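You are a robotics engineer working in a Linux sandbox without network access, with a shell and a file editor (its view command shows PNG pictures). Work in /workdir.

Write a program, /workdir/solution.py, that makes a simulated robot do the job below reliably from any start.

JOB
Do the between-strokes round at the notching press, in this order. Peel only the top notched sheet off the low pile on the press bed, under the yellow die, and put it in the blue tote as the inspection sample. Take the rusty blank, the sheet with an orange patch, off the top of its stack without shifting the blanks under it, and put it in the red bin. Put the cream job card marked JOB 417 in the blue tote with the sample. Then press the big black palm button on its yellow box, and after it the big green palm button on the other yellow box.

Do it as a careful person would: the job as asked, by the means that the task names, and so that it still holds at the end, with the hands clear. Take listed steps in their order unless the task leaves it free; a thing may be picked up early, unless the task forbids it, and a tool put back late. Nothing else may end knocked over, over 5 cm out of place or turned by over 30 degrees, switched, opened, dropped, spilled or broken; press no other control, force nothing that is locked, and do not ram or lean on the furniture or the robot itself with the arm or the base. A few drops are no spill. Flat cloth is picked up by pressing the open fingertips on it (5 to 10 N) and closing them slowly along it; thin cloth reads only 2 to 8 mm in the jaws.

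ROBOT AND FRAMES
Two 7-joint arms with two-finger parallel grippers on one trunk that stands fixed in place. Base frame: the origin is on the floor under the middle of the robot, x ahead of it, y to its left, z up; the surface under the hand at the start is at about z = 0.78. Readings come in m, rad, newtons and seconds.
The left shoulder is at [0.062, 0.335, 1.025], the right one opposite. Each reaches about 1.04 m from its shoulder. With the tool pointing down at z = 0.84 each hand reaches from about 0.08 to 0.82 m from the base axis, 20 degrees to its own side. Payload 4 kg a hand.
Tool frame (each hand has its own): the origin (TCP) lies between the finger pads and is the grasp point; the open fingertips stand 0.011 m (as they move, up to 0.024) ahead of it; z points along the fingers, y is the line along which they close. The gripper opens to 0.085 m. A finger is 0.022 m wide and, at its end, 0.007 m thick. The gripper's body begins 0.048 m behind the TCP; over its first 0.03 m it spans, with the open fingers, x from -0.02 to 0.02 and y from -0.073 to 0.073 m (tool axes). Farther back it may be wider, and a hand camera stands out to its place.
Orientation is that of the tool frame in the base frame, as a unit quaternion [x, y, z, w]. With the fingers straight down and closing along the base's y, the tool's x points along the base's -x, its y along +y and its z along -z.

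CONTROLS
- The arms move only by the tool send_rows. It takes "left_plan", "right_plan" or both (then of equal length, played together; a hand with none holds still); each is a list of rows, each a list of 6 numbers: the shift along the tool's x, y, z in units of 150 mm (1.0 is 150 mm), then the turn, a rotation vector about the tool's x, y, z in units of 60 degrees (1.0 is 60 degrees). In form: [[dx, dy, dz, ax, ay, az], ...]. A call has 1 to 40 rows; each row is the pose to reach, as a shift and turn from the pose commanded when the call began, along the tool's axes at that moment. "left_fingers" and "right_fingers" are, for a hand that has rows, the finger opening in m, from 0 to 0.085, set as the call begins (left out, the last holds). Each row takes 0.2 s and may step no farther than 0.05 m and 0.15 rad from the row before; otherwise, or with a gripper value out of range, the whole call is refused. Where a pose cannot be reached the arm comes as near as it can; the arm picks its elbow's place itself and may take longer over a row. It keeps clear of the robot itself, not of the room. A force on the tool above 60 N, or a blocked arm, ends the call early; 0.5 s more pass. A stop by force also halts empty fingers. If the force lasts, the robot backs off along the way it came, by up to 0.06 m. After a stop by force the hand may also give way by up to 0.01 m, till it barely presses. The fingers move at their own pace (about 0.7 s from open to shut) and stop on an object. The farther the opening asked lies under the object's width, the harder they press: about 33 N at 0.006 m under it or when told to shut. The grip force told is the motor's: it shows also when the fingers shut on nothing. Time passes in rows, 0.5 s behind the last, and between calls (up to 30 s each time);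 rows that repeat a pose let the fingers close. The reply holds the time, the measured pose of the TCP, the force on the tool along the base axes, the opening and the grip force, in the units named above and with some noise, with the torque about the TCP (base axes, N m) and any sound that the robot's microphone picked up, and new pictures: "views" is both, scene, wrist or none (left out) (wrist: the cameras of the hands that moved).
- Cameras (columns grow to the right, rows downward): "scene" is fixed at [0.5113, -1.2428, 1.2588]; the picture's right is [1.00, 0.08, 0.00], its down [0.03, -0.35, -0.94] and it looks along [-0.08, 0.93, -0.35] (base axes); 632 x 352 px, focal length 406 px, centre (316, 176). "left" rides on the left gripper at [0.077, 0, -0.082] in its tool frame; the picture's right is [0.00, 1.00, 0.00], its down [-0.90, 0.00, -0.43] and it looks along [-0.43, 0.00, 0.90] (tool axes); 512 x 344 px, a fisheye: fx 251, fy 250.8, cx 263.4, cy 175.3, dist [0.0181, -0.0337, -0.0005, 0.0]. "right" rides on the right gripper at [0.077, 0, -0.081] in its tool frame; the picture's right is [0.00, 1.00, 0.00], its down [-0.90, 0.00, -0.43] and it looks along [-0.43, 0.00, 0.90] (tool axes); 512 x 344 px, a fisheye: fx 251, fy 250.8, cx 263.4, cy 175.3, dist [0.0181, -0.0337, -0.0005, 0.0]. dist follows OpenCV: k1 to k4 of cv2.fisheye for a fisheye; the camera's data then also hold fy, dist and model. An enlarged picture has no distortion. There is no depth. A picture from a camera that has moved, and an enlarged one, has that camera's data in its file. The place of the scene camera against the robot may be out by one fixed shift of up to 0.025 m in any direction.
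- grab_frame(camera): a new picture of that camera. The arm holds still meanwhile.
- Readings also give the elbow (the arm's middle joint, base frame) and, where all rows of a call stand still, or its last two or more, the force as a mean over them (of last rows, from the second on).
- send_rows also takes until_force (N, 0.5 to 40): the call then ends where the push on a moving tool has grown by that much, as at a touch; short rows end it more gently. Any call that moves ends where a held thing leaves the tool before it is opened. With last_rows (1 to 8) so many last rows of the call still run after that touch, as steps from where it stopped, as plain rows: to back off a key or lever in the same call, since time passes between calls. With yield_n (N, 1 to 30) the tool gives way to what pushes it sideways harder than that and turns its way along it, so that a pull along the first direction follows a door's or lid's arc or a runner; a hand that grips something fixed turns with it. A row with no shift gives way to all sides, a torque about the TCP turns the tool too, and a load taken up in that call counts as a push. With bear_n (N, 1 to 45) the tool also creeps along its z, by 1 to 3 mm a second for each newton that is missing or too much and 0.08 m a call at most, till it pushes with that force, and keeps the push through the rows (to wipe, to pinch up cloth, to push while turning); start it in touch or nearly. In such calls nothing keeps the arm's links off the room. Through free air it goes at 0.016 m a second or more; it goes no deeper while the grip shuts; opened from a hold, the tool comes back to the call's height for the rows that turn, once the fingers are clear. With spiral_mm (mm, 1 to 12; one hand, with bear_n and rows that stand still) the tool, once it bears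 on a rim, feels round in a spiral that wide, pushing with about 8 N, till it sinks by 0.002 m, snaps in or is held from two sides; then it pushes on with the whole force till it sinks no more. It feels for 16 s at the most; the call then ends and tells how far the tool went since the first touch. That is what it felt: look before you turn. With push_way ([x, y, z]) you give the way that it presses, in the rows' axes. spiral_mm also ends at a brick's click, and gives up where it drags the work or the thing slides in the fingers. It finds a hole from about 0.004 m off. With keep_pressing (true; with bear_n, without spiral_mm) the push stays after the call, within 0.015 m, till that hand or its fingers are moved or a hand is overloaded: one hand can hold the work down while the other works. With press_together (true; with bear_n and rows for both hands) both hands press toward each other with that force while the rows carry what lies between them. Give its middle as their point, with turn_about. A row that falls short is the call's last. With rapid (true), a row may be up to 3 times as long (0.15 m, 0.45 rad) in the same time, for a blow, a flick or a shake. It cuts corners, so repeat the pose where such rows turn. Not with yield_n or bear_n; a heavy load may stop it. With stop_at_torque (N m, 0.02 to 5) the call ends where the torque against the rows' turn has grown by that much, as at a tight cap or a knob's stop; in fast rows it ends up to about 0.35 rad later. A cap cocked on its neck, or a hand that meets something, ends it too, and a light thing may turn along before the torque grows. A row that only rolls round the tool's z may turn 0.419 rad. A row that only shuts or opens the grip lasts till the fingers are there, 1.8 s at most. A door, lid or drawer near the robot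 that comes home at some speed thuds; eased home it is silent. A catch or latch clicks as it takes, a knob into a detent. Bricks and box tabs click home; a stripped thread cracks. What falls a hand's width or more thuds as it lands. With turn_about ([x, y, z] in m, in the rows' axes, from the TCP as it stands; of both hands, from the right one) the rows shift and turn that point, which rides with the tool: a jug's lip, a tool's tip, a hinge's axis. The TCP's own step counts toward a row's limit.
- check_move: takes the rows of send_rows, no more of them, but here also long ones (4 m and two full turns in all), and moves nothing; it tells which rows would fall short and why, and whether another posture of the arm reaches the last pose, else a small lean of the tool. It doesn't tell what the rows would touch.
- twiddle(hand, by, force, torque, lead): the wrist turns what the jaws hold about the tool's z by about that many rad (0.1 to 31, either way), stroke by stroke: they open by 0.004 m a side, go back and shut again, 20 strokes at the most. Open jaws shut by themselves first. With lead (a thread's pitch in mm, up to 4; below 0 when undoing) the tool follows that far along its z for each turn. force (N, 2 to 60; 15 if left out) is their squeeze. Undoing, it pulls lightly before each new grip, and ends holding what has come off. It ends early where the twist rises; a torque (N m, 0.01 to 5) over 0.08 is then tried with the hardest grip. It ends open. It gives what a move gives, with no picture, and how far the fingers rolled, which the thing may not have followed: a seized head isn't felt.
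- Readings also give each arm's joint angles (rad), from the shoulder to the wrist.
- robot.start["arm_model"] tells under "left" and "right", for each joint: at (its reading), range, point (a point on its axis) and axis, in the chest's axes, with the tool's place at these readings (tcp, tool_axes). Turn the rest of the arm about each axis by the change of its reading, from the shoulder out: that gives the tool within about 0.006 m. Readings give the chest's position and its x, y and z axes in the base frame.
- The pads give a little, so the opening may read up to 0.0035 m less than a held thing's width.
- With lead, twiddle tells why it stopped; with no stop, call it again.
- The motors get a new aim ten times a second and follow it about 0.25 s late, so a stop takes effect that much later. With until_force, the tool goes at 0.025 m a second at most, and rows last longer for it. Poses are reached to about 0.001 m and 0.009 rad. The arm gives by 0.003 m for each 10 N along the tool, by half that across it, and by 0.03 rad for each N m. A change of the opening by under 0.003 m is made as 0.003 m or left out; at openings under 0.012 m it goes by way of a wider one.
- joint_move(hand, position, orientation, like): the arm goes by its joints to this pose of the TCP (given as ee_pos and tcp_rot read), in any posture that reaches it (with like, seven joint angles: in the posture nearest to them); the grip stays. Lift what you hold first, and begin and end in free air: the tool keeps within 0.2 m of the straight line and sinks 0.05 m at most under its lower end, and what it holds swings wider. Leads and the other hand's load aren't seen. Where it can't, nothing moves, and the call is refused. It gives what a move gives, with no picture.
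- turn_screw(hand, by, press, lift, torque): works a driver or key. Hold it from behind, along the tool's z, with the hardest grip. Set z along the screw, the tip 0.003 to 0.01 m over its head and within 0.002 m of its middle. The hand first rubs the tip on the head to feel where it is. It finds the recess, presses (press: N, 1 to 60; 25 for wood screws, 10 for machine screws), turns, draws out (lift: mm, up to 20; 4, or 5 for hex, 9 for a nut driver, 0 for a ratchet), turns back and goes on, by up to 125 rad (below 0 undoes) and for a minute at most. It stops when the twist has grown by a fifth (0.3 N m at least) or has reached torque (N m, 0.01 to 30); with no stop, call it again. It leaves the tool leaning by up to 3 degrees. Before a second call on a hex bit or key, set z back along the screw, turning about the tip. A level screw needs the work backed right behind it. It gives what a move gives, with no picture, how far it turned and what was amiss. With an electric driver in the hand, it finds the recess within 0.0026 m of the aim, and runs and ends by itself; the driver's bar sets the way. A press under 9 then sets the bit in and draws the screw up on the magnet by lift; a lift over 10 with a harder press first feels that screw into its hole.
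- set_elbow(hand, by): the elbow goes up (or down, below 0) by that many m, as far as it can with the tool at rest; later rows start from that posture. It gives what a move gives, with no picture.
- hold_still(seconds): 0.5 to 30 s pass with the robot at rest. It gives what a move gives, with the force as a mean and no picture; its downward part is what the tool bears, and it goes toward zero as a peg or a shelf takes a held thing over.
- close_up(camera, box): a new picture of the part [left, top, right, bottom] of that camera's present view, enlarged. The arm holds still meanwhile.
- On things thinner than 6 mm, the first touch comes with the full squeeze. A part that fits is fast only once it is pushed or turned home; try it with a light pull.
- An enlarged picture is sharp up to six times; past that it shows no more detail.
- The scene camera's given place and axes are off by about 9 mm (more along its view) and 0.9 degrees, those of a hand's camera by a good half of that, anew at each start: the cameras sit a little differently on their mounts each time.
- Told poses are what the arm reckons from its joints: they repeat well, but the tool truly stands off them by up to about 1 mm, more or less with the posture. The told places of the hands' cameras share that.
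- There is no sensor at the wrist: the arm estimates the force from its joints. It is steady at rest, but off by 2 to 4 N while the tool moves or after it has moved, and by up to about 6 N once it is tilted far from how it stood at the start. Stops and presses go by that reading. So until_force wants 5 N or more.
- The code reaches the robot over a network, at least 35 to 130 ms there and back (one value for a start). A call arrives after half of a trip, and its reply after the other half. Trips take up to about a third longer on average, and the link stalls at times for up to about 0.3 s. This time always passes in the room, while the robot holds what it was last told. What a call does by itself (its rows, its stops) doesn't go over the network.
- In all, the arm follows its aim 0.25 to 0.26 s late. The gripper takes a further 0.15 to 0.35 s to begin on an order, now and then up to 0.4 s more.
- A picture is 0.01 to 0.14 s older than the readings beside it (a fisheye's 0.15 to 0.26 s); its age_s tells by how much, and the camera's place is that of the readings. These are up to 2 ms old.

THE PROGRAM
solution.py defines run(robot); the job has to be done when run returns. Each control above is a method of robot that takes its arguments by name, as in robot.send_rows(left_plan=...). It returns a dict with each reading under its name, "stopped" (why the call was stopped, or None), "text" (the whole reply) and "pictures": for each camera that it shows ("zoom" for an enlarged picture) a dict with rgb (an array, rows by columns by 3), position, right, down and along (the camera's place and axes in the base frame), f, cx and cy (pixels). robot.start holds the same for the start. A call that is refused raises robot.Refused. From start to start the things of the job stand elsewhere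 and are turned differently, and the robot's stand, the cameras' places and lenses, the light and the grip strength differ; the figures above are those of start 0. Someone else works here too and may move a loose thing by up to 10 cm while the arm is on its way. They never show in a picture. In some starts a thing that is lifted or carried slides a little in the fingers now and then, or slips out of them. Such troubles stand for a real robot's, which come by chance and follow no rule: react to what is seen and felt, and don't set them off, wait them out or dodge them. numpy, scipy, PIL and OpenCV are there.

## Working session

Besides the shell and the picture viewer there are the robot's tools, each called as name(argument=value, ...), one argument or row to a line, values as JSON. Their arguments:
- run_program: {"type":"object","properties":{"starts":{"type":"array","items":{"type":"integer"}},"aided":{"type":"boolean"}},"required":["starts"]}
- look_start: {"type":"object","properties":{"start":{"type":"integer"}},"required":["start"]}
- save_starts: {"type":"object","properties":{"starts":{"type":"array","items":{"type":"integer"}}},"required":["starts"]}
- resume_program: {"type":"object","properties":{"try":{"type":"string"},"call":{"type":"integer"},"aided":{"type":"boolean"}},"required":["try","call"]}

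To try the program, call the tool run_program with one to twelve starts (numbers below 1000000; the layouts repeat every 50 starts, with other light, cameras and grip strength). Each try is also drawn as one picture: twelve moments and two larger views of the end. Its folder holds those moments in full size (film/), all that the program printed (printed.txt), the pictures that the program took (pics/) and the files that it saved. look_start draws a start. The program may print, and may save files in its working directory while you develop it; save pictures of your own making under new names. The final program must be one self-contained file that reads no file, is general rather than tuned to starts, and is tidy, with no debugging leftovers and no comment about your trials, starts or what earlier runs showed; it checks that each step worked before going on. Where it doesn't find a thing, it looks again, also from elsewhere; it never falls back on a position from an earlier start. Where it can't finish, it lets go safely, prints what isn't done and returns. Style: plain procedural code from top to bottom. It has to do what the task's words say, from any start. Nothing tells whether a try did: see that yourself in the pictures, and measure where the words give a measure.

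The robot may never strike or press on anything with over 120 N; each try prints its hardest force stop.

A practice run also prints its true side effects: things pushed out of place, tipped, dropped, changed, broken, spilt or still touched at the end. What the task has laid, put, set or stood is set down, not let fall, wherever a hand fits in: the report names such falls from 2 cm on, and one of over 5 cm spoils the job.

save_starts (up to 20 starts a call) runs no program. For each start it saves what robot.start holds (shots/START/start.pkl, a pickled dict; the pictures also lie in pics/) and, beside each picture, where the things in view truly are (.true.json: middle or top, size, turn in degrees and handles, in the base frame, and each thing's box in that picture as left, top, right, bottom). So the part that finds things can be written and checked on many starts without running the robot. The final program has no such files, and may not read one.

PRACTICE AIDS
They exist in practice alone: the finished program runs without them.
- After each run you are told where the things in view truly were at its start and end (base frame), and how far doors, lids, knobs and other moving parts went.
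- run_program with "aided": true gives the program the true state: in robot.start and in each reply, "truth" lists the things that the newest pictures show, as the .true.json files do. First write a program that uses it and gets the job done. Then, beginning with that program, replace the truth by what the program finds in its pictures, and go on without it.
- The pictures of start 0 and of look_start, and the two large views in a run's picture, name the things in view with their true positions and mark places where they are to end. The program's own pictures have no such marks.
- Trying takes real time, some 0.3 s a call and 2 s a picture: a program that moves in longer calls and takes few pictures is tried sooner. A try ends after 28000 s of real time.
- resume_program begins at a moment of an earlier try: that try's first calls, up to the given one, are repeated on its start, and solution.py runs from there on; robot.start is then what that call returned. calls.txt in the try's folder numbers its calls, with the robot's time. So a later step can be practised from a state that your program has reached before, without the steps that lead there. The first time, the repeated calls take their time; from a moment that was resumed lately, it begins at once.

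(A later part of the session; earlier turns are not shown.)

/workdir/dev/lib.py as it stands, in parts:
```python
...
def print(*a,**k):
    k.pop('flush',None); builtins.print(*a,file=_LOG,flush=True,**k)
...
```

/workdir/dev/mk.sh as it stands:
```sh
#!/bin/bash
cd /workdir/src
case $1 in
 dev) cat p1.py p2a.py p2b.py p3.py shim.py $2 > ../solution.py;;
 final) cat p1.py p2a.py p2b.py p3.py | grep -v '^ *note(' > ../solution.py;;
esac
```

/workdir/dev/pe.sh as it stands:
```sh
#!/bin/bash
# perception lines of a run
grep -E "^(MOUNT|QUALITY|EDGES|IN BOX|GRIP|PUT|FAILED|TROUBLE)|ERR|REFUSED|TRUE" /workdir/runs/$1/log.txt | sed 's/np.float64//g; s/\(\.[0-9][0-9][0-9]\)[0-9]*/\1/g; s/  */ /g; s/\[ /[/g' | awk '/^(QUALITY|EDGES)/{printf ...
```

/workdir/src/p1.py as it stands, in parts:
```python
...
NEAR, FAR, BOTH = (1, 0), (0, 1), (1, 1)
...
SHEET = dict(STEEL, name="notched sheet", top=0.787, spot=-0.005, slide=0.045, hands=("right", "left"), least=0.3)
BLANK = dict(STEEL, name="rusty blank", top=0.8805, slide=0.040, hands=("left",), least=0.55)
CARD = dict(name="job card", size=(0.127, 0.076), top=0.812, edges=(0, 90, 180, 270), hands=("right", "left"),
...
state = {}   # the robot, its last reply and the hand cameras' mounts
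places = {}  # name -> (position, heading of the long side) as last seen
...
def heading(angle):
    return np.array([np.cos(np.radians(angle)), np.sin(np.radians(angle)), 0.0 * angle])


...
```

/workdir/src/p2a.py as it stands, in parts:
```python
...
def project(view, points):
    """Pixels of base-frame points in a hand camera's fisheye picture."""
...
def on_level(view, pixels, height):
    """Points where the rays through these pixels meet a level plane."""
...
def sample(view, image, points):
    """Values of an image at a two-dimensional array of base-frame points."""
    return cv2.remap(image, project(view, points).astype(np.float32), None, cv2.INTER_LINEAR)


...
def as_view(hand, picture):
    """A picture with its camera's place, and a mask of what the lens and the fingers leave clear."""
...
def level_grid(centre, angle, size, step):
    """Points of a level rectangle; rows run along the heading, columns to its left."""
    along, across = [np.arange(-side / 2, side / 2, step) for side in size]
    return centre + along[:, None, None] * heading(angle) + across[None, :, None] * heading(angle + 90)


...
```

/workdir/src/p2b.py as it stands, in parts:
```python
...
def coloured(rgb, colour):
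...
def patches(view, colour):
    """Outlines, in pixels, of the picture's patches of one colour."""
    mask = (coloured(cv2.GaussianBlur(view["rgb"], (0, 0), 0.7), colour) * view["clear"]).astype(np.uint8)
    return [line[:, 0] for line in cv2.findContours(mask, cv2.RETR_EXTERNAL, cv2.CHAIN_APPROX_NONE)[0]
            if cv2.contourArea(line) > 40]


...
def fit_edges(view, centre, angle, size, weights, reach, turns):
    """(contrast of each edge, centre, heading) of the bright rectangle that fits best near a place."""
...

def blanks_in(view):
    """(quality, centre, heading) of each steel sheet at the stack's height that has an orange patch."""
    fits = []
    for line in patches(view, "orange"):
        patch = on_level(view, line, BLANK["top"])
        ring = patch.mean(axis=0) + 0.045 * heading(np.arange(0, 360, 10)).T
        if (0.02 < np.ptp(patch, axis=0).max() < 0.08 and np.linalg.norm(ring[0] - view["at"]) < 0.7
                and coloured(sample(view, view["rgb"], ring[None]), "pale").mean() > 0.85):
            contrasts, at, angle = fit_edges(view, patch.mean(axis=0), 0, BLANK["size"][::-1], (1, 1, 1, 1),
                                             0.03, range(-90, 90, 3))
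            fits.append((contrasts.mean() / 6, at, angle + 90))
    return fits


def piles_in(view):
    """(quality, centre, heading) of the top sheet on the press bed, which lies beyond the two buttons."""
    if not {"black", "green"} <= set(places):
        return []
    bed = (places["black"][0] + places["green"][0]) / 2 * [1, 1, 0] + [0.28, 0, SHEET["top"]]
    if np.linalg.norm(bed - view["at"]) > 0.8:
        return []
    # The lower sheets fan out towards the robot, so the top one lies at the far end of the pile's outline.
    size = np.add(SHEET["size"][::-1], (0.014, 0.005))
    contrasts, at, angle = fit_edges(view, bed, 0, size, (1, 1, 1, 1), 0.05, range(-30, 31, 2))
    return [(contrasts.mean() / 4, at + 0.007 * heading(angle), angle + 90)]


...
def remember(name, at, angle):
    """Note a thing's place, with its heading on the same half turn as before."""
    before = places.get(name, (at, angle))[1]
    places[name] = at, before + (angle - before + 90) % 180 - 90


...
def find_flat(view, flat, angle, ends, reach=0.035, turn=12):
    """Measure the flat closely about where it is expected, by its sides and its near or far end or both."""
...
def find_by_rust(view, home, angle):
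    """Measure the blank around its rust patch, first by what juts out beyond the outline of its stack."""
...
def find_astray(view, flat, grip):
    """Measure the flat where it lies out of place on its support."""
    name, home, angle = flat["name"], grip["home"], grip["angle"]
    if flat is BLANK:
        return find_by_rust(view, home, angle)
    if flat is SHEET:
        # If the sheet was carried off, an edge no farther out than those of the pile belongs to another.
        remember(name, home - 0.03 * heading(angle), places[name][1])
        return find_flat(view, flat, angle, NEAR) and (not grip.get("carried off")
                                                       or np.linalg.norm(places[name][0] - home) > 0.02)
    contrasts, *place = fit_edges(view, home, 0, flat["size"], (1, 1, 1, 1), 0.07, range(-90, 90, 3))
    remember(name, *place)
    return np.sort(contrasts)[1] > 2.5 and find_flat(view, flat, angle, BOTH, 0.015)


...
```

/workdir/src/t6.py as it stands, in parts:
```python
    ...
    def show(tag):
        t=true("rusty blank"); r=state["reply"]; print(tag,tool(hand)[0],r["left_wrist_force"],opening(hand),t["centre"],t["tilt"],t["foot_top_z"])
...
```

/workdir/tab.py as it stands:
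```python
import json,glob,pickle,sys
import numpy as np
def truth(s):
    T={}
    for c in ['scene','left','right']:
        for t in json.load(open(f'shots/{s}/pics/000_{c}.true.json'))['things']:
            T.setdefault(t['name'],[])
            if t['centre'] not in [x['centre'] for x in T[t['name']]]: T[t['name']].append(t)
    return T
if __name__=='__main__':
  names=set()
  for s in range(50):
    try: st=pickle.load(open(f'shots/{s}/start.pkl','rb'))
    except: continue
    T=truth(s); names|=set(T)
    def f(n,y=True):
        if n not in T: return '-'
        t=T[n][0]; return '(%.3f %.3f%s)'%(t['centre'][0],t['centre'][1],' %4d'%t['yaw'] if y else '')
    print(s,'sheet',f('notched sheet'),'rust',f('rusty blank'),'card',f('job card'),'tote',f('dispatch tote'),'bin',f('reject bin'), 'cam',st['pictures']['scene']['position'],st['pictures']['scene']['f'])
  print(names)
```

run_program(
  starts=[350,352,356,357,364,369,375,383],
  aided=true,
)

```text
start 350: the program ran to its end; ended at 398 s after 186 calls; force stops 0; side effects: none; picture: runs/078_start350/film.png
truly, at the start (base frame, m): notched sheet middle [0.869, -0.153, 0.787], turned -77.0 degrees; dispatch tote middle [0.415, -0.668, 0.84], turned 27.0 degrees; rusty blank middle [0.752, 0.284, 0.88], turned -90.0 degrees; reject bin middle [0.361, -0.059, 0.842], turned 71.0 degrees; job card middle [0.35, -0.267, 0.811], turned -90.0 degrees; black palm button middle [0.585, 0.03, 0.849], slid to -0.0 (shut 0.0, open 0.006); green palm button middle [0.585, -0.35, 0.849], slid to -0.0 (shut 0.0, open 0.006); sanding block middle [0.35, -0.267, 0.795], turned -90.0 degrees; counter reset button middle [0.565, 0.205, 0.852], slid to -0.0 (shut 0.0, open 0.005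)
truly, at the end (base frame, m): notched sheet middle [0.424, -0.68, 0.784], turned -153.0 degrees; dispatch tote middle [0.415, -0.668, 0.84], turned 27.0 degrees; rusty blank middle [0.363, -0.061, 0.784], turned 161.0 degrees; reject bin middle [0.361, -0.059, 0.843], turned 71.0 degrees; job card middle [0.468, -0.642, 0.786], turned -154.0 degrees; black palm button middle [0.585, 0.03, 0.849], slid to -0.0 (shut 0.0, open 0.006); green palm button middle [0.585, -0.35, 0.849], slid to -0.0 (shut 0.0, open 0.006); sanding block middle [0.35, -0.272, 0.795], turned -90.0 degrees; big spanner middle [0.305, 0.724, 0.785], turned -88.0 degrees; marker pen middle [0.4, 0.7, 0.789], turned -82.0 degrees
truly, parts that move: black palm button slides from 0 (shut) to 6 (open) mm: -0 at the start, -0 to 6 on the way, -0 at the end; green palm button slides from 0 (shut) to 6 (open) mm: -0 at the start, -0 to 6 on the way, -0 at the end; counter reset button slides from 0 (shut) to 5 (open) mm: -0 at the start, -0 to -0 on the way, -0 at the end; mode selector turns from 0 (shut) to 60 (open) degrees: 0 at the start, 0 to 0 on the way, 0 at the end; stop button slides from 0 (shut) to 5 (open) mm: -0 at the start, -0 to -0 on the way, -0 at the end; start button slides from 0 (shut) to 5 (open) mm: -0 at the start, -0 to -0 on the way, -0 at the end; emergency stop knob slides from 0 (shut) to 8 (open) mm: 0 at the start, 0 to 0 on the way, 0 at the end; mains isolator turns from 0 (shut) to 90 (open) degrees: 90 at the start, 90 to 90 on the way, 90 at the end
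The round is done.

start 352: the program ran to its end; ended at 255 s after 97 calls; force stops 0; side effects: none; picture: runs/078_start352/film.png
truly, at the start (base frame, m): notched sheet middle [0.819, -0.203, 0.787], turned -77.0 degrees; dispatch tote middle [0.374, -0.329, 0.84], turned 85.0 degrees; rusty blank middle [0.702, 0.234, 0.88], turned -90.0 degrees; reject bin middle [0.333, 0.248, 0.842], turned 3.0 degrees; job card middle [0.3, -0.071, 0.811], turned -90.0 degrees; black palm button middle [0.535, -0.02, 0.849], slid to -0.0 (shut 0.0, open 0.006); green palm button middle [0.535, -0.4, 0.849], slid to -0.0 (shut 0.0, open 0.006); counter reset button middle [0.515, 0.155, 0.852], slid to -0.0 (shut 0.0, open 0.005); mode selector middle [0.53, 0.25, 0.854], turned to 0.0 degrees (shut 0.0, open 60.0); sanding block middle [0.3, -0.071, 0.795], turned -90.0 degrees; stop button middle [0.52, 0.315, 0.852], slid to -0.0 (shut 0.0, open 0.005); start button middle [0.52, 0.365, 0.852], slid to -0.0 (shut 0.0, open 0.005)
truly, at the end (base frame, m): notched sheet middle [0.819, -0.203, 0.787], turned -77.0 degrees; dispatch tote middle [0.374, -0.329, 0.84], turned 85.0 degrees; rusty blank middle [0.702, 0.234, 0.88], turned -90.0 degrees; reject bin middle [0.333, 0.248, 0.842], turned 3.0 degrees; job card middle [0.3, -0.071, 0.811], turned -90.0 degrees; black palm button middle [0.535, -0.02, 0.849], slid to -0.0 (shut 0.0, open 0.006); green palm button middle [0.535, -0.4, 0.849], slid to -0.0 (shut 0.0, open 0.006); big spanner middle [0.255, 0.674, 0.785], turned -88.0 degrees; marker pen middle [0.35, 0.65, 0.789], turned -82.0 degrees
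truly, parts that move: black palm button slides from 0 (shut) to 6 (open) mm: -0 at the start, -0 to -0 on the way, -0 at the end; green palm button slides from 0 (shut) to 6 (open) mm: -0 at the start, -0 to -0 on the way, -0 at the end; counter reset button slides from 0 (shut) to 5 (open) mm: -0 at the start, -0 to -0 on the way, -0 at the end; mode selector turns from 0 (shut) to 60 (open) degrees: 0 at the start, 0 to 0 on the way, 0 at the end; stop button slides from 0 (shut) to 5 (open) mm: -0 at the start, -0 to -0 on the way, -0 at the end; start button slides from 0 (shut) to 5 (open) mm: -0 at the start, -0 to -0 on the way, -0 at the end; emergency stop knob slides from 0 (shut) to 8 (open) mm: 0 at the start, 0 to 0 on the way, 0 at the end; mains isolator turns from 0 (shut) to 90 (open) degrees: 90 at the start, 90 to 90 on the way, 90 at the end
Stopped: the rusty blank was not found. Not done: the notched sheet into the blue tote; the rusty blank into the red bin; the job card into the blue tote; pressing the black palm button; pressing the green palm button.

start 356: the program ran to its end; ended at 440 s after 206 calls; force stops 0; side effects: none; picture: runs/078_start356/film.png
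truly, at the start (base frame, m): notched sheet middle [0.869, -0.003, 0.787], turned -77.0 degrees; dispatch tote middle [0.382, -0.451, 0.84], turned 90.0 degrees; rusty blank middle [0.752, 0.434, 0.88], turned -90.0 degrees; reject bin middle [0.436, 0.318, 0.843], turned -179.0 degrees; job card middle [0.35, -0.068, 0.811], turned -90.0 degrees; black palm button middle [0.585, 0.18, 0.849], slid to -0.0 (shut 0.0, open 0.006); green palm button middle [0.585, -0.2, 0.849], slid to -0.0 (shut 0.0, open 0.006); sanding block middle [0.35, -0.068, 0.795], turned -90.0 degrees
truly, at the end (base frame, m): notched sheet middle [0.402, -0.45, 0.784], turned -90.0 degrees; dispatch tote middle [0.382, -0.451, 0.84], turned 90.0 degrees; rusty blank middle [0.437, 0.318, 0.784], turned -89.0 degrees; reject bin middle [0.436, 0.318, 0.843], turned -179.0 degrees; job card middle [0.38, -0.392, 0.786], turned -90.0 degrees; black palm button middle [0.585, 0.18, 0.849], slid to -0.0 (shut 0.0, open 0.006); green palm button middle [0.585, -0.2, 0.849], slid to -0.0 (shut 0.0, open 0.006); sanding block middle [0.35, -0.071, 0.795], turned -90.0 degrees; big spanner middle [0.305, 0.874, 0.785], turned -88.0 degrees
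truly, parts that move: black palm button slides from 0 (shut) to 6 (open) mm: -0 at the start, -0 to 6 on the way, -0 at the end; green palm button slides from 0 (shut) to 6 (open) mm: -0 at the start, -0 to 6 on the way, -0 at the end; counter reset button slides from 0 (shut) to 5 (open) mm: -0 at the start, -0 to -0 on the way, -0 at the end; mode selector turns from 0 (shut) to 60 (open) degrees: 0 at the start, 0 to 0 on the way, 0 at the end; stop button slides from 0 (shut) to 5 (open) mm: -0 at the start, -0 to -0 on the way, -0 at the end; start button slides from 0 (shut) to 5 (open) mm: -0 at the start, -0 to -0 on the way, -0 at the end; emergency stop knob slides from 0 (shut) to 8 (open) mm: 0 at the start, 0 to 0 on the way, 0 at the end; mains isolator turns from 0 (shut) to 90 (open) degrees: 90 at the start, 90 to 90 on the way, 90 at the end
The round is done.

start 357: the program ran to its end; ended at 446 s after 216 calls; force stops 0; side effects: none; picture: runs/078_start357/film.png
truly, at the start (base frame, m): notched sheet middle [0.819, -0.103, 0.787], turned -77.0 degrees; dispatch tote middle [0.328, -0.309, 0.84], turned 105.0 degrees; rusty blank middle [0.702, 0.334, 0.88], turned -90.0 degrees; reject bin middle [0.373, 0.321, 0.842], turned 170.0 degrees; job card middle [0.3, 0.019, 0.811], turned -90.0 degrees; black palm button middle [0.535, 0.08, 0.849], slid to -0.0 (shut 0.0, open 0.006); green palm button middle [0.535, -0.3, 0.849], slid to -0.0 (shut 0.0, open 0.006); sanding block middle [0.3, 0.019, 0.795], turned -90.0 degrees; counter reset button middle [0.515, 0.255, 0.852], slid to -0.0 (shut 0.0, open 0.005); mode selector middle [0.53, 0.35, 0.854], turned to 0.0 degrees (shut 0.0, open 60.0)
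truly, at the end (base frame, m): notched sheet middle [0.31, -0.313, 0.784], turned 104.0 degrees; dispatch tote middle [0.328, -0.309, 0.84], turned 105.0 degrees; rusty blank middle [0.367, 0.317, 0.784], turned -99.0 degrees; reject bin middle [0.373, 0.321, 0.843], turned 170.0 degrees; job card middle [0.285, -0.321, 0.786], turned -75.0 degrees; black palm button middle [0.535, 0.08, 0.849], slid to -0.0 (shut 0.0, open 0.006); green palm button middle [0.535, -0.3, 0.849], slid to -0.0 (shut 0.0, open 0.006); big spanner middle [0.255, 0.774, 0.785], turned -88.0 degrees; marker pen middle [0.35, 0.75, 0.789], turned -82.0 degrees; emergency stop knob middle [0.535, 0.53, 0.869], slid to 0.0 (shut 0.0, open 0.008); shank nut middle [0.939, -0.149, 1.039], turned to 0.0 degrees (shut 0.0, open 360.0)
truly, parts that move: black palm button slides from 0 (shut) to 6 (open) mm: -0 at the start, -0 to 6 on the way, -0 at the end; green palm button slides from 0 (shut) to 6 (open) mm: -0 at the start, -0 to 6 on the way, -0 at the end; counter reset button slides from 0 (shut) to 5 (open) mm: -0 at the start, -0 to -0 on the way, -0 at the end; mode selector turns from 0 (shut) to 60 (open) degrees: 0 at the start, 0 to 0 on the way, 0 at the end; stop button slides from 0 (shut) to 5 (open) mm: -0 at the start, -0 to -0 on the way, -0 at the end; emergency stop knob slides from 0 (shut) to 8 (open) mm: 0 at the start, 0 to 0 on the way, 0 at the end; start button slides from 0 (shut) to 5 (open) mm: -0 at the start, -0 to -0 on the way, -0 at the end; mains isolator turns from 0 (shut) to 90 (open) degrees: 90 at the start, 90 to 90 on the way, 90 at the end
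The round is done.

start 364: the program ran to its end; ended at 399 s after 187 calls; force stops 0; side effects: none; picture: runs/078_start364/film.png
truly, at the start (base frame, m): notched sheet middle [0.819, -0.203, 0.787], turned -77.0 degrees; dispatch tote middle [0.312, -0.53, 0.84], turned 85.0 degrees; rusty blank middle [0.702, 0.234, 0.88], turned -90.0 degrees; reject bin middle [0.308, 0.053, 0.843], turned 152.0 degrees; job card middle [0.3, -0.212, 0.811], turned -90.0 degrees; black palm button middle [0.535, -0.02, 0.849], slid to -0.0 (shut 0.0, open 0.006); green palm button middle [0.535, -0.4, 0.849], slid to -0.0 (shut 0.0, open 0.006); counter reset button middle [0.515, 0.155, 0.852], slid to -0.0 (shut 0.0, open 0.005); mode selector middle [0.53, 0.25, 0.854], turned to 0.0 degrees (shut 0.0, open 60.0); stop button middle [0.52, 0.315, 0.852], slid to -0.0 (shut 0.0, open 0.005); steel blank middle [0.702, 0.234, 0.879], turned -91.0 degrees; steel blank middle [0.702, 0.234, 0.879], turned -91.0 degrees; steel blank middle [0.701, 0.235, 0.875], turned -92.0 degrees; steel blank middle [0.702, 0.235, 0.876], turned -91.0 degrees; sanding block middle [0.3, -0.212, 0.795], turned -90.0 degrees; strapped blank bundle middle [0.703, 0.236, 0.859], turned -92.0 degrees
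truly, at the end (base frame, m): notched sheet middle [0.33, -0.53, 0.784], turned -94.0 degrees; dispatch tote middle [0.312, -0.53, 0.84], turned 85.0 degrees; rusty blank middle [0.31, 0.052, 0.784], turned -119.0 degrees; reject bin middle [0.308, 0.053, 0.843], turned 152.0 degrees; job card middle [0.266, -0.528, 0.786], turned -95.0 degrees; black palm button middle [0.535, -0.02, 0.849], slid to -0.0 (shut 0.0, open 0.006); green palm button middle [0.535, -0.4, 0.849], slid to -0.0 (shut 0.0, open 0.006); big spanner middle [0.255, 0.674, 0.785], turned -88.0 degrees; marker pen middle [0.35, 0.65, 0.789], turned -82.0 degrees; shank nut middle [0.939, -0.249, 1.039], turned to 0.0 degrees (shut 0.0, open 360.0); sanding block middle [0.304, -0.213, 0.795], turned -91.0 degrees
truly, parts that move: black palm button slides from 0 (shut) to 6 (open) mm: -0 at the start, -0 to 6 on the way, -0 at the end; green palm button slides from 0 (shut) to 6 (open) mm: -0 at the start, -0 to 6 on the way, -0 at the end; counter reset button slides from 0 (shut) to 5 (open) mm: -0 at the start, -0 to -0 on the way, -0 at the end; mode selector turns from 0 (shut) to 60 (open) degrees: 0 at the start, 0 to 0 on the way, 0 at the end; stop button slides from 0 (shut) to 5 (open) mm: -0 at the start, -0 to -0 on the way, -0 at the end; start button slides from 0 (shut) to 5 (open) mm: -0 at the start, -0 to -0 on the way, -0 at the end; emergency stop knob slides from 0 (shut) to 8 (open) mm: 0 at the start, 0 to 0 on the way, 0 at the end; shank nut turns from 0 (shut) to 360 (open) degrees: 0 at the start, 0 to 0 on the way, 0 at the end
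The round is done.

start 369: the program ran to its end; ended at 452 s after 214 calls; force stops 0; side effects: none; picture: runs/078_start369/film.png
truly, at the start (base frame, m): notched sheet middle [0.819, -0.103, 0.787], turned -77.0 degrees; dispatch tote middle [0.354, -0.439, 0.84], turned 9.0 degrees; rusty blank middle [0.702, 0.334, 0.88], turned -90.0 degrees; reject bin middle [0.3, 0.01, 0.842], turned -2.0 degrees; job card middle [0.3, -0.208, 0.811], turned -90.0 degrees; black palm button middle [0.535, 0.08, 0.849], slid to -0.0 (shut 0.0, open 0.006); green palm button middle [0.535, -0.3, 0.849], slid to -0.0 (shut 0.0, open 0.006); counter reset button middle [0.515, 0.255, 0.852], slid to -0.0 (shut 0.0, open 0.005); sanding block middle [0.3, -0.208, 0.795], turned -90.0 degrees; mode selector middle [0.53, 0.35, 0.854], turned to 0.0 degrees (shut 0.0, open 60.0)
truly, at the end (base frame, m): notched sheet middle [0.354, -0.458, 0.784], turned -172.0 degrees; dispatch tote middle [0.354, -0.439, 0.84], turned 9.0 degrees; rusty blank middle [0.296, 0.007, 0.784], turned -92.0 degrees; reject bin middle [0.3, 0.01, 0.843], turned -2.0 degrees; job card middle [0.346, -0.395, 0.786], turned -171.0 degrees; black palm button middle [0.535, 0.08, 0.849], slid to -0.0 (shut 0.0, open 0.006); green palm button middle [0.535, -0.3, 0.849], slid to -0.0 (shut 0.0, open 0.006); big spanner middle [0.255, 0.774, 0.785], turned -88.0 degrees; marker pen middle [0.35, 0.75, 0.789], turned -82.0 degrees; sanding block middle [0.303, -0.207, 0.795], turned -90.0 degrees; emergency stop knob middle [0.535, 0.53, 0.869], slid to 0.0 (shut 0.0, open 0.008)
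truly, parts that move: black palm button slides from 0 (shut) to 6 (open) mm: -0 at the start, -0 to 6 on the way, -0 at the end; green palm button slides from 0 (shut) to 6 (open) mm: -0 at the start, -0 to 6 on the way, -0 at the end; counter reset button slides from 0 (shut) to 5 (open) mm: -0 at the start, -0 to -0 on the way, -0 at the end; mode selector turns from 0 (shut) to 60 (open) degrees: 0 at the start, 0 to 0 on the way, 0 at the end; stop button slides from 0 (shut) to 5 (open) mm: -0 at the start, -0 to -0 on the way, -0 at the end; emergency stop knob slides from 0 (shut) to 8 (open) mm: 0 at the start, 0 to 0 on the way, 0 at the end; start button slides from 0 (shut) to 5 (open) mm: -0 at the start, -0 to -0 on the way, -0 at the end; mains isolator turns from 0 (shut) to 90 (open) degrees: 90 at the start, 90 to 90 on the way, 90 at the end
The round is done.

start 375: the program ran to its end; ended at 404 s after 190 calls; force stops 0; side effects: none; picture: runs/078_start375/film.png
truly, at the start (base frame, m): notched sheet middle [0.819, -0.153, 0.787], turned -77.0 degrees; dispatch tote middle [0.34, -0.318, 0.84], turned 167.0 degrees; rusty blank middle [0.702, 0.284, 0.88], turned -90.0 degrees; reject bin middle [0.377, 0.136, 0.843], turned 24.0 degrees; job card middle [0.343, -0.09, 0.811], turned -90.0 degrees; black palm button middle [0.535, 0.03, 0.849], slid to -0.0 (shut 0.0, open 0.006); green palm button middle [0.535, -0.35, 0.849], slid to -0.0 (shut 0.0, open 0.006); counter reset button middle [0.515, 0.205, 0.852], slid to -0.0 (shut 0.0, open 0.005); mode selector middle [0.53, 0.3, 0.854], turned to 0.0 degrees (shut 0.0, open 60.0); sanding block middle [0.343, -0.09, 0.795], turned -90.0 degrees; stop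 button middle [0.52, 0.365, 0.852], slid to -0.0 (shut 0.0, open 0.005)
truly, at the end (base frame, m): notched sheet middle [0.34, -0.302, 0.784], turned -14.0 degrees; dispatch tote middle [0.34, -0.318, 0.84], turned 167.0 degrees; rusty blank middle [0.381, 0.138, 0.784], turned -65.0 degrees; reject bin middle [0.378, 0.136, 0.843], turned 24.0 degrees; job card middle [0.35, -0.273, 0.786], turned 167.0 degrees; black palm button middle [0.535, 0.03, 0.849], slid to -0.0 (shut 0.0, open 0.006); green palm button middle [0.535, -0.35, 0.849], slid to -0.0 (shut 0.0, open 0.006); big spanner middle [0.255, 0.724, 0.785], turned -88.0 degrees; marker pen middle [0.35, 0.7, 0.789], turned -82.0 degrees; shank nut middle [0.939, -0.199, 1.039], turned to 0.0 degrees (shut 0.0, open 360.0)
truly, parts that move: black palm button slides from 0 (shut) to 6 (open) mm: -0 at the start, -0 to 6 on the way, -0 at the end; green palm button slides from 0 (shut) to 6 (open) mm: -0 at the start, -0 to 6 on the way, -0 at the end; counter reset button slides from 0 (shut) to 5 (open) mm: -0 at the start, -0 to -0 on the way, -0 at the end; mode selector turns from 0 (shut) to 60 (open) degrees: 0 at the start, 0 to 0 on the way, 0 at the end; stop button slides from 0 (shut) to 5 (open) mm: -0 at the start, -0 to -0 on the way, -0 at the end; start button slides from 0 (shut) to 5 (open) mm: -0 at the start, -0 to -0 on the way, -0 at the end; emergency stop knob slides from 0 (shut) to 8 (open) mm: 0 at the start, 0 to 0 on the way, 0 at the end; mains isolator turns from 0 (shut) to 90 (open) degrees: 90 at the start, 90 to 90 on the way, 90 at the end
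The round is done.

start 383: the program ran to its end; ended at 432 s after 190 calls; force stops 0; side effects: none; picture: runs/078_start383/film.png
truly, at the start (base frame, m): notched sheet middle [0.819, -0.103, 0.787], turned -77.0 degrees; dispatch tote middle [0.34, -0.269, 0.84], turned -90.0 degrees; rusty blank middle [0.702, 0.334, 0.88], turned -90.0 degrees; reject bin middle [0.316, 0.37, 0.842], turned 59.0 degrees; job card middle [0.3, 0.061, 0.811], turned -90.0 degrees; black palm button middle [0.535, 0.08, 0.849], slid to -0.0 (shut 0.0, open 0.006); green palm button middle [0.535, -0.3, 0.849], slid to -0.0 (shut 0.0, open 0.006); sanding block middle [0.3, 0.061, 0.795], turned -90.0 degrees; counter reset button middle [0.515, 0.255, 0.852], slid to -0.0 (shut 0.0, open 0.005); mode selector middle [0.53, 0.35, 0.854], turned to 0.0 degrees (shut 0.0, open 60.0)
truly, at the end (base frame, m): notched sheet middle [0.32, -0.269, 0.784], turned 90.0 degrees; dispatch tote middle [0.34, -0.269, 0.84], turned -90.0 degrees; rusty blank middle [0.312, 0.366, 0.784], turned 149.0 degrees; reject bin middle [0.316, 0.37, 0.843], turned 59.0 degrees; job card middle [0.295, -0.249, 0.786], turned -90.0 degrees; black palm button middle [0.535, 0.08, 0.849], slid to -0.0 (shut 0.0, open 0.006); green palm button middle [0.535, -0.3, 0.849], slid to -0.0 (shut 0.0, open 0.006); big spanner middle [0.255, 0.774, 0.785], turned -88.0 degrees; marker pen middle [0.35, 0.75, 0.789], turned -82.0 degrees; emergency stop knob middle [0.535, 0.53, 0.869], slid to 0.0 (shut 0.0, open 0.008); shank nut middle [0.939, -0.149, 1.039], turned to 0.0 degrees (shut 0.0, open 360.0)
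truly, parts that move: black palm button slides from 0 (shut) to 6 (open) mm: -0 at the start, -0 to 6 on the way, -0 at the end; green palm button slides from 0 (shut) to 6 (open) mm: -0 at the start, -0 to 6 on the way, -0 at the end; counter reset button slides from 0 (shut) to 5 (open) mm: -0 at the start, -0 to -0 on the way, -0 at the end; mode selector turns from 0 (shut) to 60 (open) degrees: 0 at the start, 0 to 0 on the way, 0 at the end; stop button slides from 0 (shut) to 5 (open) mm: -0 at the start, -0 to -0 on the way, -0 at the end; emergency stop knob slides from 0 (shut) to 8 (open) mm: 0 at the start, 0 to 0 on the way, 0 at the end; start button slides from 0 (shut) to 5 (open) mm: -0 at the start, -0 to -0 on the way, -0 at the end; mains isolator turns from 0 (shut) to 90 (open) degrees: 90 at the start, 90 to 90 on the way, 90 at the end
The round is done.
```

```bash
cd /workdir; dev/pe.sh 078_start352 | head -20; ls runs/078_start352/pics | grep left.png | tr '\n' ' '; python - <<'E'
import glob,cv2,numpy as np
fs=sorted(glob.glob('/workdir/runs/078_start352/pics/*left.png'))
sel=[fs[i] for i in (1,2,8,9,10,11)]
ims=[cv2.imread(f) for f in sel]; print(sel)
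cv2.imwrite('/tmp/m.png',np.vstack([np.hstack(ims[:3]),np.hstack(ims[3:])]))
E
```

```text
MOUNT left [2.325 0.116 -3.013] [0.191 0.115 0.658] 871 1565
MOUNT right [10.873 -1.366 -15.402] [0.243 0.231 -0.366] 806 1401
Q black 0.742 ERR [-1.3 -0.8] 0.0
Q green 0.728 ERR [0.3 -0.7] 0.0
Q blue tote 0.818 ERR [-1.2 -0.7] 0.4
Q red bin 0.943 ERR [-1.2 0.2] -0.4
Q job card 0.947 ERR [-1.2 -0.9] -0.2
FAILED the rusty blank was not found
000_left.png 005_left.png 009_left.png 014_left.png 018_left.png 021_left.png 025_left.png 028_left.png 065_left.png 069_left.png 073_left.png 077_left.png 080_left.png 084_left.png 088_left.png 092_left.png ['/workdir/runs/078_start352/pics/005_left.png', '/workdir/runs/078_start352/pics/009_left.png', '/workdir/runs/078_start352/pics/065_left.png', '/workdir/runs/078_start352/pics/069_left.png', '/workdir/runs/078_start352/pics/073_left.png', '/workdir/runs/078_start352/pics/077_left.png']
```

View /tmp/m.png

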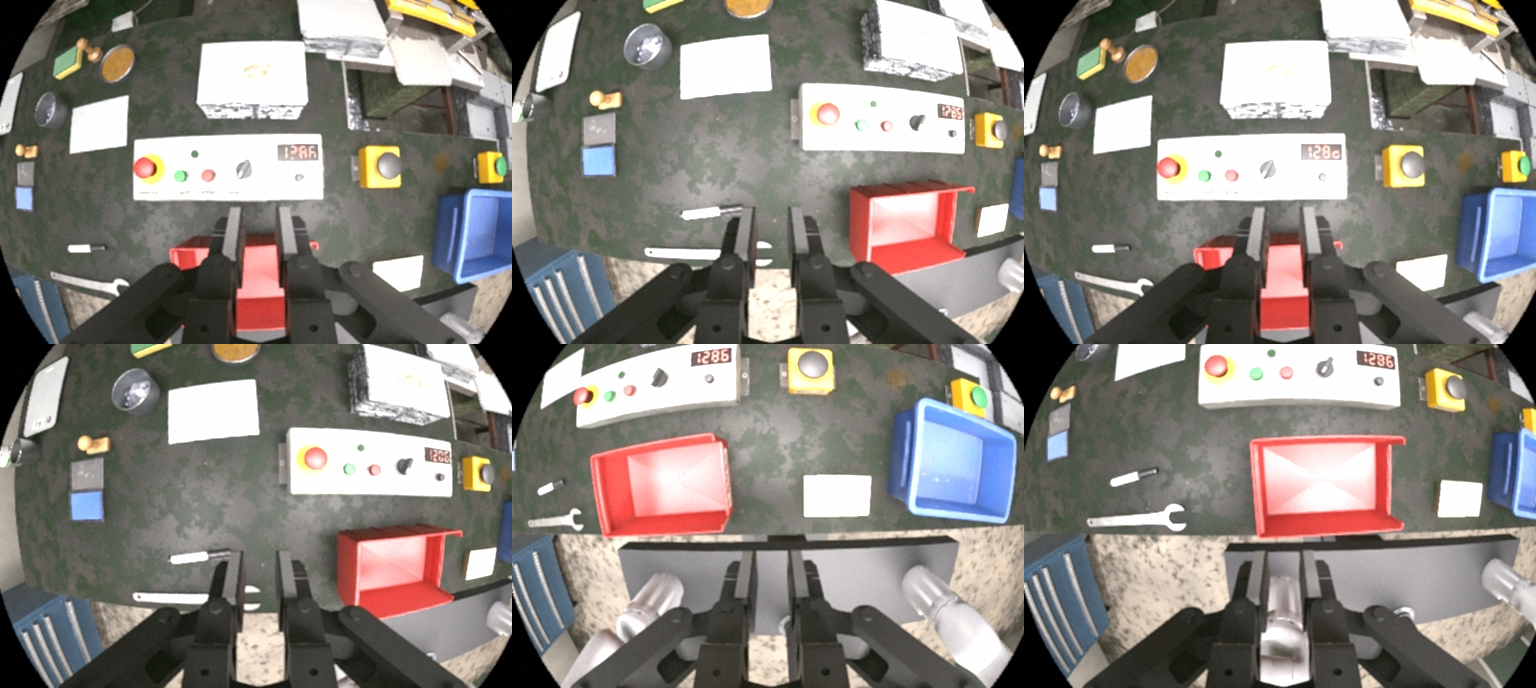

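```bash
cd /workdir; ls dev; sed -n 1,40p dev/cp.py | cut -c1-200 | head -30; python - <<'E'
import cv2,numpy as np
im=cv2.imread('/workdir/runs/078_start352/pics/005_left.png')[...,::-1].astype(int)
c=im[62:80,243:275]
print('R',c[::2,::2,0].min(),'tint R-B');print((c[...,0]-c[...,2])[::2,::2]);print((c[...,0]-c[...,1])[::2,::2].max(), im[50:56,215:230].mean((0,1)))
E
```

```text
after.sh
blk.py
coll.py
cp.py
e1.py
e10.py
e11.py
e12.py
e13.py
e2.py
e3.py
e4.py
e5.py
e6.py
e7.py
e8.py
e9.py
fr.py
ft.py
grid.py
held.sh
kin.py
lg.sh
lib.py
mk.sh
mont.py
offline.py
pe.sh
pk.sh
plan.py
resume.py
sl.py
steps.py
study.py
t4.py
td.sh
under.py
import re,sys,glob
for d in sorted(sum([glob.glob(f'/workdir/runs/{p}*/log.txt') for p in sys.argv[1:]],[])):
    L=open(d).read().split('\n'); grip=''
    for i,l in enumerate(L):
        if l.startswith('GRIP'): grip=re.sub(r"np.float64|[()'\[\]]|(?<=\.\d)\d+",'',l[5:]).replace(',','')
        if re.search(r'send_rows +pinch_up<',l):
            def f(l):
                m=re.search(r'\[(.*?)\] F \[(.*?)\] w (\S+) (\S+)',l); p=[float(x) for x in m[1].split()]; F=[float(x) for x in m[2].split()]
                return p,F,float(m[3]),float(m[4])
            prev=[x for x in L[:i] if re.match(r' *\d+ ',x)][-4:]
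            a,t,p,c=[f(x) for x in prev]; k=f(l)
            held=[re.search(r'\[(.*)\]',x)[1].split() for x in L[i+1:i+14] if 'HELD job' in x]
            err=[x for x in L[:i] if 'ERR job card' in x][-1].split('card')[1]
            print(d.split('/')[3][:3],d.split('/')[3][9:],grip.ljust(28),'touch z %.4f F %4.1f|pre %.4f %4.1f|shut %.4f F %4.1f w %.4f|flick w %.4f'%(t[0][2],t[1][2]-a[1][2],p[0][2],p[1][2]-a[1][2],c[
R 246 tint R-B
[[ 0  0  0  1 -1  2  1  1  0 -1  0  1  5  5  1 -1]
 [-1  0  1  5 10 11 10  9  7  4  0  8 28 27  5  1]
 [ 2  7 17 39 45 39 32 25 19 11  7 10 24 28  5  0]
 [ 9 39 55 48 36 21 17 14 12 13 19 13  7  5  0 -1]
 [23 45 36 16  7  1  0  0  2  9 35 37 16  3  0  0]
 [11 18 11  3  4  3  1  0  2 11 45 50 28  3  0  1]
 [ 1  6 17 21 22 16  8  1  9 25 38 32 10  0  1  2]
 [-1  3 19 27 27 23 15  9 12 11 10  3  3  0  0 -2]
 [ 0 -2  3  5  6  7  5  1  3  1  0  0  0  1  1  0]]
21 [253.94444444 254.21111111 253.95555556]
```

```bash
cd /workdir; cat dev/offline.py | head -40 | cut -c1-220; cat runs/078_start352/pics/005_left.json | cut -c1-400
```

```text
import sys,pickle,types,time
sys.path.insert(0,'/workdir')
from tab import truth
exec(''.join(open('/workdir/src/'+f).read() for f in ['p1.py','p2_truth.py','p3.py']))
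note=lambda *a:None
for s in map(int,sys.argv[1:]) if sys.argv[1:] else range(50):
    st=pickle.load(open(f'/workdir/shots/{s}/start.pkl','rb')); state.update(robot=types.SimpleNamespace(start=st),reply=dict(st)); places.clear()
    for h in SIDE: state['reply'][h+'_joint angles']=postures(h,[rest_pose(h)])[0][1]
    T={'truth':[t for v in truth(s).values() for t in v]}
    for n in ["blue tote","red bin","black","green","job card","notched sheet","rusty blank"]: from_truth(n,T)
    if 'black' not in places: places['black']=(places['notched sheet'][0]+[-0.284,0.183,0.07],0)
    out=[]; t0=time.time()
    for flat,box in ((SHEET,TOTE),(BLANK,BIN),(CARD,TOTE)):
        o=plan_grips(flat,box,flat['hands'],flat['edges'],flat['slide'])
        if not o: out.append('NONE'); continue
        c,g,_=o[0]; p=plan_placings(g,box)[0]; c-=p[0]
        out.append('%s%4d p%d s%3d o%3d r%2d c%.1f>t%d f%d c%.1f'%(g['hand'][0],g['angle'],g['pitch'],g['skew'],g['offset']*1000,g['roll'],c,p[3],p[1]['roll']!=g['roll'],p[0]))
    print('%2d'%s,' | '.join(out),'%.0fs'%(time.time()-t0),flush=True)
{"position": [0.4995, 0.2195, 1.2786], "right": [-0.001, -1.0, -0.0023], "down": [-0.9991, 0.0011, -0.0415], "along": [0.0415, 0.0022, -0.9991], "f": 251.0, "cx": 263.4, "cy": 175.3, "fy": 250.8, "dist": [0.0181, -0.0337, -0.0005, 0.0], "model": "fisheye", "age_s": 0.238}
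```

```bash
cd /workdir; cat > dev/rust.py <<'E'
"""blank detection on the left hand's survey pictures of all earlier runs"""
import sys,glob,json,re,types
exec(''.join(open('/workdir/src/'+f).read() for f in ['p1.py','p2a.py','p2b.py']))
sys.path.insert(0,'/workdir'); from tab import truth
note=lambda *a:None
def load(f,gain=1):
    j=json.load(open(f[:-3]+'json')); j['rgb']=np.minimum(cv2.imread(f)[...,::-1]*float(gain),255)
    ax=np.column_stack([j[a] for a in ('right','down','along')])
    C=np.array([[0,1,0],[-.9,0,-.43],[-.43,0,.9]]).T; R=Rotation.from_matrix(ax@np.linalg.inv(C))
    state['mounts']={'left':np.zeros(6)}
    state['reply']={'left_ee_pos':j['position']-R.apply([.077,0,-.082]),'left_tcp_rot':R.as_quat(),'left_width':0.016}
    return as_view('left',j)
def cases():
    seen=set()
    for d in sorted(glob.glob('/workdir/runs/0[4-9]*_start*')):
        s=int(d.split('start')[1])
        if s in seen: continue
        for f in sorted(glob.glob(d+'/pics/0[01]*_left.png')):
            j=json.load(open(f[:-3]+'json'))
            if abs(j['position'][0]-.4995)<.01 and abs(j['position'][1]-.22)<.01:
                seen.add(s); t=[t for v in truth(s%50).values() for t in v if t['name']=='rusty blank']
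                if t: yield s,f,np.array(t[0]['centre'])
                break
if __name__=='__main__':
    gain=float(sys.argv[1]) if sys.argv[1:] else 1; bad=[]; n=0; extra=0; Q=[]
    for s,f,c in cases():
        v=load(f,gain); fits=blanks_in(v); n+=1
        ok=[q for q,at,a in fits if np.linalg.norm((at-c)[:2])<0.02 and q>BLANK['least']]
        wrong=[(round(float(q),2),at.round(2)) for q,at,a in fits if np.linalg.norm((at-c)[:2])>=0.02 and q>BLANK['least']]
        if wrong: print(s,'WRONG',wrong,'right',ok)
        if not ok: bad.append(s)
        else: Q.append(max(ok))
        extra+=len(fits)
    print(n,'missed',bad,'fits',extra,np.percentile(Q,[0,10,50]))
E
python dev/rust.py 1 & python dev/rust.py 1.2 & python dev/rust.py 1.4; wait
```

```text
145 missed [242, 226, 229, 230, 231, 233, 249, 257, 262, 288, 289, 316, 341, 1033, 1036, 1040, 1048, 335, 322, 41, 352, 375] fits 186 [0.55107945 0.6270305  0.75904649]
145 missed [188, 191, 204, 205, 206, 212, 213, 214, 220, 242, 226, 229, 230, 231, 233, 245, 247, 248, 249, 253, 254, 257, 263, 1027, 1028, 1030, 281, 287, 288, 289, 290, 291, 292, 303, 308, 311, 313, 314, 316, 318, 319, 341, 1033, 1036, 1037, 1039, 1041, 1048, 1049, 347, 322, 326, 352, 356, 375, 383] fits 252 [0.55527037 0.62649583 0.79717654]
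145 missed [188, 191, 204, 205, 206, 207, 209, 210, 211, 212, 213, 214, 215, 217, 220, 241, 242, 221, 222, 223, 224, 225, 226, 227, 228, 229, 230, 231, 232, 233, 234, 236, 237, 238, 240, 243, 244, 245, 246, 247, 248, 249, 250, 251, 252, 253, 254, 255, 256, 257, 258, 259, 261, 262, 263, 264, 265, 266, 267, 268, 269, 1021, 1022, 1024, 1025, 1026, 1027, 1028, 1029, 1030, 281, 282, 283, 284, 285, 286, 287, 288, 289, 290, 291, 292, 278, 302, 303, 305, 308, 310, 311, 312, 313, 314, 315, 316, 317, 318, 319, 333, 341, 1031, 1033, 1034, 1036, 1037, 1038, 1039, 1040, 1041, 1042, 1043, 1044, 1045, 1046, 1048, 1049, 1050, 337, 347, 348, 322, 326, 91, 391, 350, 352, 356, 357, 364, 375, 383] fits 305 [0.58164889 0.61569289 0.72915953]
```

```bash
cd /workdir; cat > /tmp/r2.py <<'E'
__name__='x'; exec(open('/workdir/dev/rust.py').read())
tiles=[]
for s,f,c in cases():
    if s not in [242, 226, 229, 230, 231, 233, 249, 257, 262, 288, 289, 316, 341, 1033, 1036, 1040, 1048, 335, 322, 41, 352, 375,204,205]: continue
    v=load(f); c[2]=BLANK['top']
    g=level_grid(c,0,(0.07,0.07),0.002); rgb=sample(v,cv2.GaussianBlur(v['rgb'],(0,0),0.7),g)
    con,at,ang=fit_edges(v,c,0,BLANK['size'][::-1],(1,1,1,1),0.03,range(-9,10,3))
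    tint=rgb[...,0]-rgb[...,2]
    print(s,'orange',coloured(rgb,'orange').sum(),'tint>16',(tint>np.median(tint)+16).sum(),'med',np.median(tint).round(),'lum',np.median(rgb).round(),con.round(1),[round(float(q),2) for q,_,_ in blanks_in(v)])
    u,w=project(v,c).astype(int); tiles.append(v['raw'][max(w-45,0):max(w-45,0)+100,u-75:u+75,::-1].astype(np.uint8))
cv2.imwrite('/tmp/m.png',np.vstack([np.hstack(tiles[i:i+8]) for i in (0,8,16)]))
E
python /tmp/r2.py
```

```text
204 orange 212 tint>16 347 med -25.0 lum 228.0 [2.6 5.3 5.8 5.8] [0.81]
205 orange 243 tint>16 322 med -18.0 lum 236.0 [2.8 5.6 6.2 5.8] [0.85]
242 orange 379 tint>16 425 med -9.0 lum 221.0 [1.6 4.2 4.7 2.2] [0.53]
226 orange 350 tint>16 429 med -16.0 lum 215.0 [1.9 4.2 4.7 1.7] [0.53]
229 orange 270 tint>16 354 med -18.0 lum 237.0 [1.  5.7 4.7 1.3] [0.53]
230 orange 296 tint>16 417 med -22.0 lum 225.0 [0.7 4.1 5.9 0.1] [0.45]
231 orange 0 tint>16 4 med 0.0 lum 255.0 [2.  5.8 4.8 5. ] [0.33, 0.21, 0.15]
233 orange 326 tint>16 418 med -17.0 lum 234.0 [-0.1  5.4  5.7  0.1] [0.46]
249 orange 361 tint>16 424 med -12.0 lum 228.0 [ 1.3  4.4  6.3 -0.1] [0.5]
257 orange 334 tint>16 411 med -18.0 lum 208.0 [1.9 4.4 3.6 2.9] [0.53]
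262 orange 339 tint>16 421 med -17.0 lum 226.0 [0.8 6.1 3.4 2.7] [0.33, 0.54]
288 orange 282 tint>16 392 med -17.0 lum 224.0 [1.6 4.8 1.2 3.9] [0.32, 0.48]
289 orange 335 tint>16 407 med -13.0 lum 192.0 [1.  4.  5.6 0. ] [0.31, 0.44]
316 orange 388 tint>16 442 med -10.0 lum 221.0 [0.4 5.3 5.9 0. ] [0.49]
341 orange 359 tint>16 427 med -13.0 lum 215.0 [1.9 3.7 3.2 3. ] [0.49]
1033 orange 337 tint>16 422 med -16.0 lum 223.0 [2.3 4.1 4.3 1.7] [0.52]
1036 orange 336 tint>16 431 med -18.0 lum 219.0 [1.8 4.4 4.2 2.3] [0.53]
1040 orange 318 tint>16 399 med -19.0 lum 208.0 [1.9 5.3 4.5 1.4] [0.55]
1048 orange 48 tint>16 121 med -15.0 lum 244.0 [0.2 5.9 0.1 6.2] [0.3]
335 orange 396 tint>16 408 med -4.0 lum 184.0 [2.  4.6 3.5 2.5] [0.28, 0.52]
322 orange 354 tint>16 416 med -10.0 lum 223.0 [0.7 4.3 6.  0.2] [0.46]
41 orange 348 tint>16 393 med -7.0 lum 159.0 [1.6 4.8 1.6 4.8] [0.53]
352 orange 13 tint>16 43 med -6.0 lum 249.0 [1.2 5.5 5.7 5.6] [0.29, 0.24]
375 orange 198 tint>16 316 med -21.0 lum 234.0 [0.9 4.3 5.3 1.4] [0.29, 0.5]
```

View /tmp/m.png

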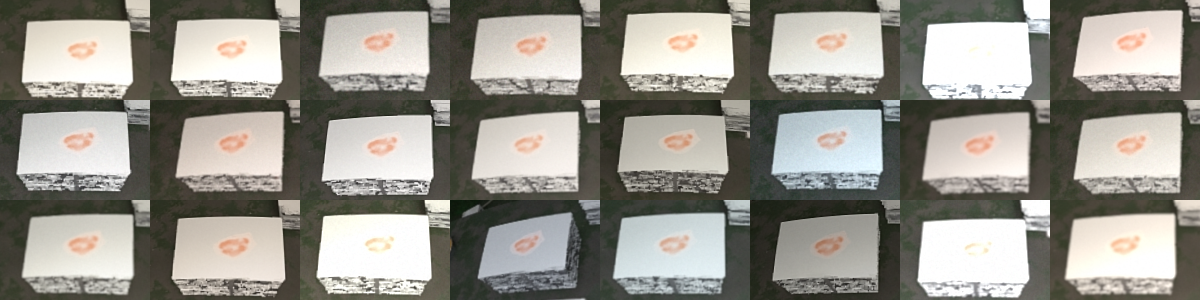

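```bash
cd /workdir; python - <<'E'
p='src/p2b.py'; s=open(p).read()
a=s.index('def blanks_in(view):'); b=s.index('def piles_in(view):')
new='''def in_glare(view, at):
    """Whether the picture is so bright about this place that rust would hardly show."""
    return np.median(sample(view, view["raw"], level_grid(at, 0, (0.06, 0.06), 0.004))) > 240


def blanks_in(view):
    """(quality, centre, heading) of each steel sheet at the stack's height that has an orange patch.

    Where glare hides the patch, the stack behind the control box is known by its outline alone.
    """
    spots, fits = [], []
    for line in patches(view, "orange"):
        patch = on_level(view, line, BLANK["top"])
        ring = patch.mean(axis=0) + 0.045 * heading(np.arange(0, 360, 10)).T
        if (0.02 < np.ptp(patch, axis=0).max() < 0.08
                and coloured(sample(view, view["rgb"], ring[None]), "pale").mean() > 0.85):
            spots.append(patch.mean(axis=0))
    if "black" in places:
        behind = places["black"][0] * [1, 1, 0] + [0.17, 0.25, BLANK["top"]]
        spots += [behind] * in_glare(view, behind)
    for spot in spots:
        if np.linalg.norm(spot - view["at"]) < 0.7:
            contrasts, at, angle = fit_edges(view, spot, 0, BLANK["size"][::-1], (1, 1, 1, 1), 0.03, range(-90, 90, 3))
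            fits.append((contrasts.mean() / 6, at, angle + 90))
    return fits


'''.replace('[behind] * in_glare(view, behind)','[behind] if in_glare(view, behind) else []')
s=s[:a]+new+s[b:]
old=s[s.index('    if flat is BLANK:\n        return find_by_rust'):s.index('    contrasts, *place = fit_edges(view, home, 0')]
new='''    if flat is BLANK and not in_glare(view, home):
        return find_by_rust(view, home, angle)
    if flat is SHEET or flat is BLANK:
        # If it was carried off, an edge no farther out than those of its pile belongs to another sheet.
        remember(name, home - 0.03 * heading(angle), angle + 90)
        return find_flat(view, flat, angle, NEAR) and (not grip.get("carried off")
                                                       or np.linalg.norm(places[name][0] - home) > 0.02)
'''
print(old)
s=s.replace(old,new)
open(p,'w').write(s)
p='src/p1.py'; s=open(p).read()
s=s.replace('hands=("left",), least=0.55)','hands=("left",), least=0.43)')
open(p,'w').write(s)
s=open('dev/rust.py').read()
s=s.replace("v=load(f,gain); fits","places['black']=(c-[0.167,0.254,0],0); v=load(f,gain); fits")
open('dev/rust.py','w').write(s)
E
python dev/rust.py 1 & python dev/rust.py 1.2 & python dev/rust.py 1.4; wait; grep -a "rusty blank" runs/*_start231/log.txt | head -4 | cut -c1-150
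```

```text
    if flat is BLANK:
        return find_by_rust(view, home, angle)
    if flat is SHEET:
        # If the sheet was carried off, an edge no farther out than those of the pile belongs to another.
        remember(name, home - 0.03 * heading(angle), places[name][1])
        return find_flat(view, flat, angle, NEAR) and (not grip.get("carried off")
                                                       or np.linalg.norm(places[name][0] - home) > 0.02)

145 missed [] fits 195 [0.44436076 0.53139172 0.74068332]
220 WRONG [(0.43, array([0.62, 0.42, 0.88]))] right [np.float32(0.54442936)]
145 missed [] fits 369 [0.4591991  0.53637429 0.75351328]
220 WRONG [(0.45, array([0.62, 0.42, 0.88]))] right [np.float32(0.46391472)]
145 missed [] fits 447 [0.46391472 0.51042043 0.70509511]
runs/054_start231/log.txt:QUALITY rusty blank 0.6385347
runs/054_start231/log.txt:      ERR rusty blank [-1.  -2.9] 0.0
runs/054_start231/log.txt:      ERR rusty blank [ 1.  -1.5] 0.0
runs/054_start231/log.txt:      ERR rusty blank [12.  -1.5] 0.0
```

```bash
cd /workdir; grep -ah "QUALITY rusty blank" runs/0[6-7]*/log.txt | awk '{print $4}' | sort -n | head -5 | tr '\n' ' '; sed -i 's/hands=("left",), least=0.43)/hands=("left",), least=0.48)/' src/p1.py; dev/mk.sh dev; awk 'length>120' src/p*.py | grep -v "note("
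```

```text
0.586239 0.6386177 0.6410884 0.64310247 0.64832735 TRUE = {"blue tote": "dispatch tote", "red bin": "reject bin", "black": "black palm button", "green": "green palm button"}
    t = max(ts, key=lambda t: t["centre"][2]); c = np.array(t["centre"]); yaw = t.get("yaw", 0) + (90 if name == "red bin" else 0)
        for pose in [(np.array([0.42, 0.28 * s, 1.12]), camera_up(90 * s, 85)), (np.array([0.47, 0.22 * s, 1.17]), camera_up(0, 62)),
```

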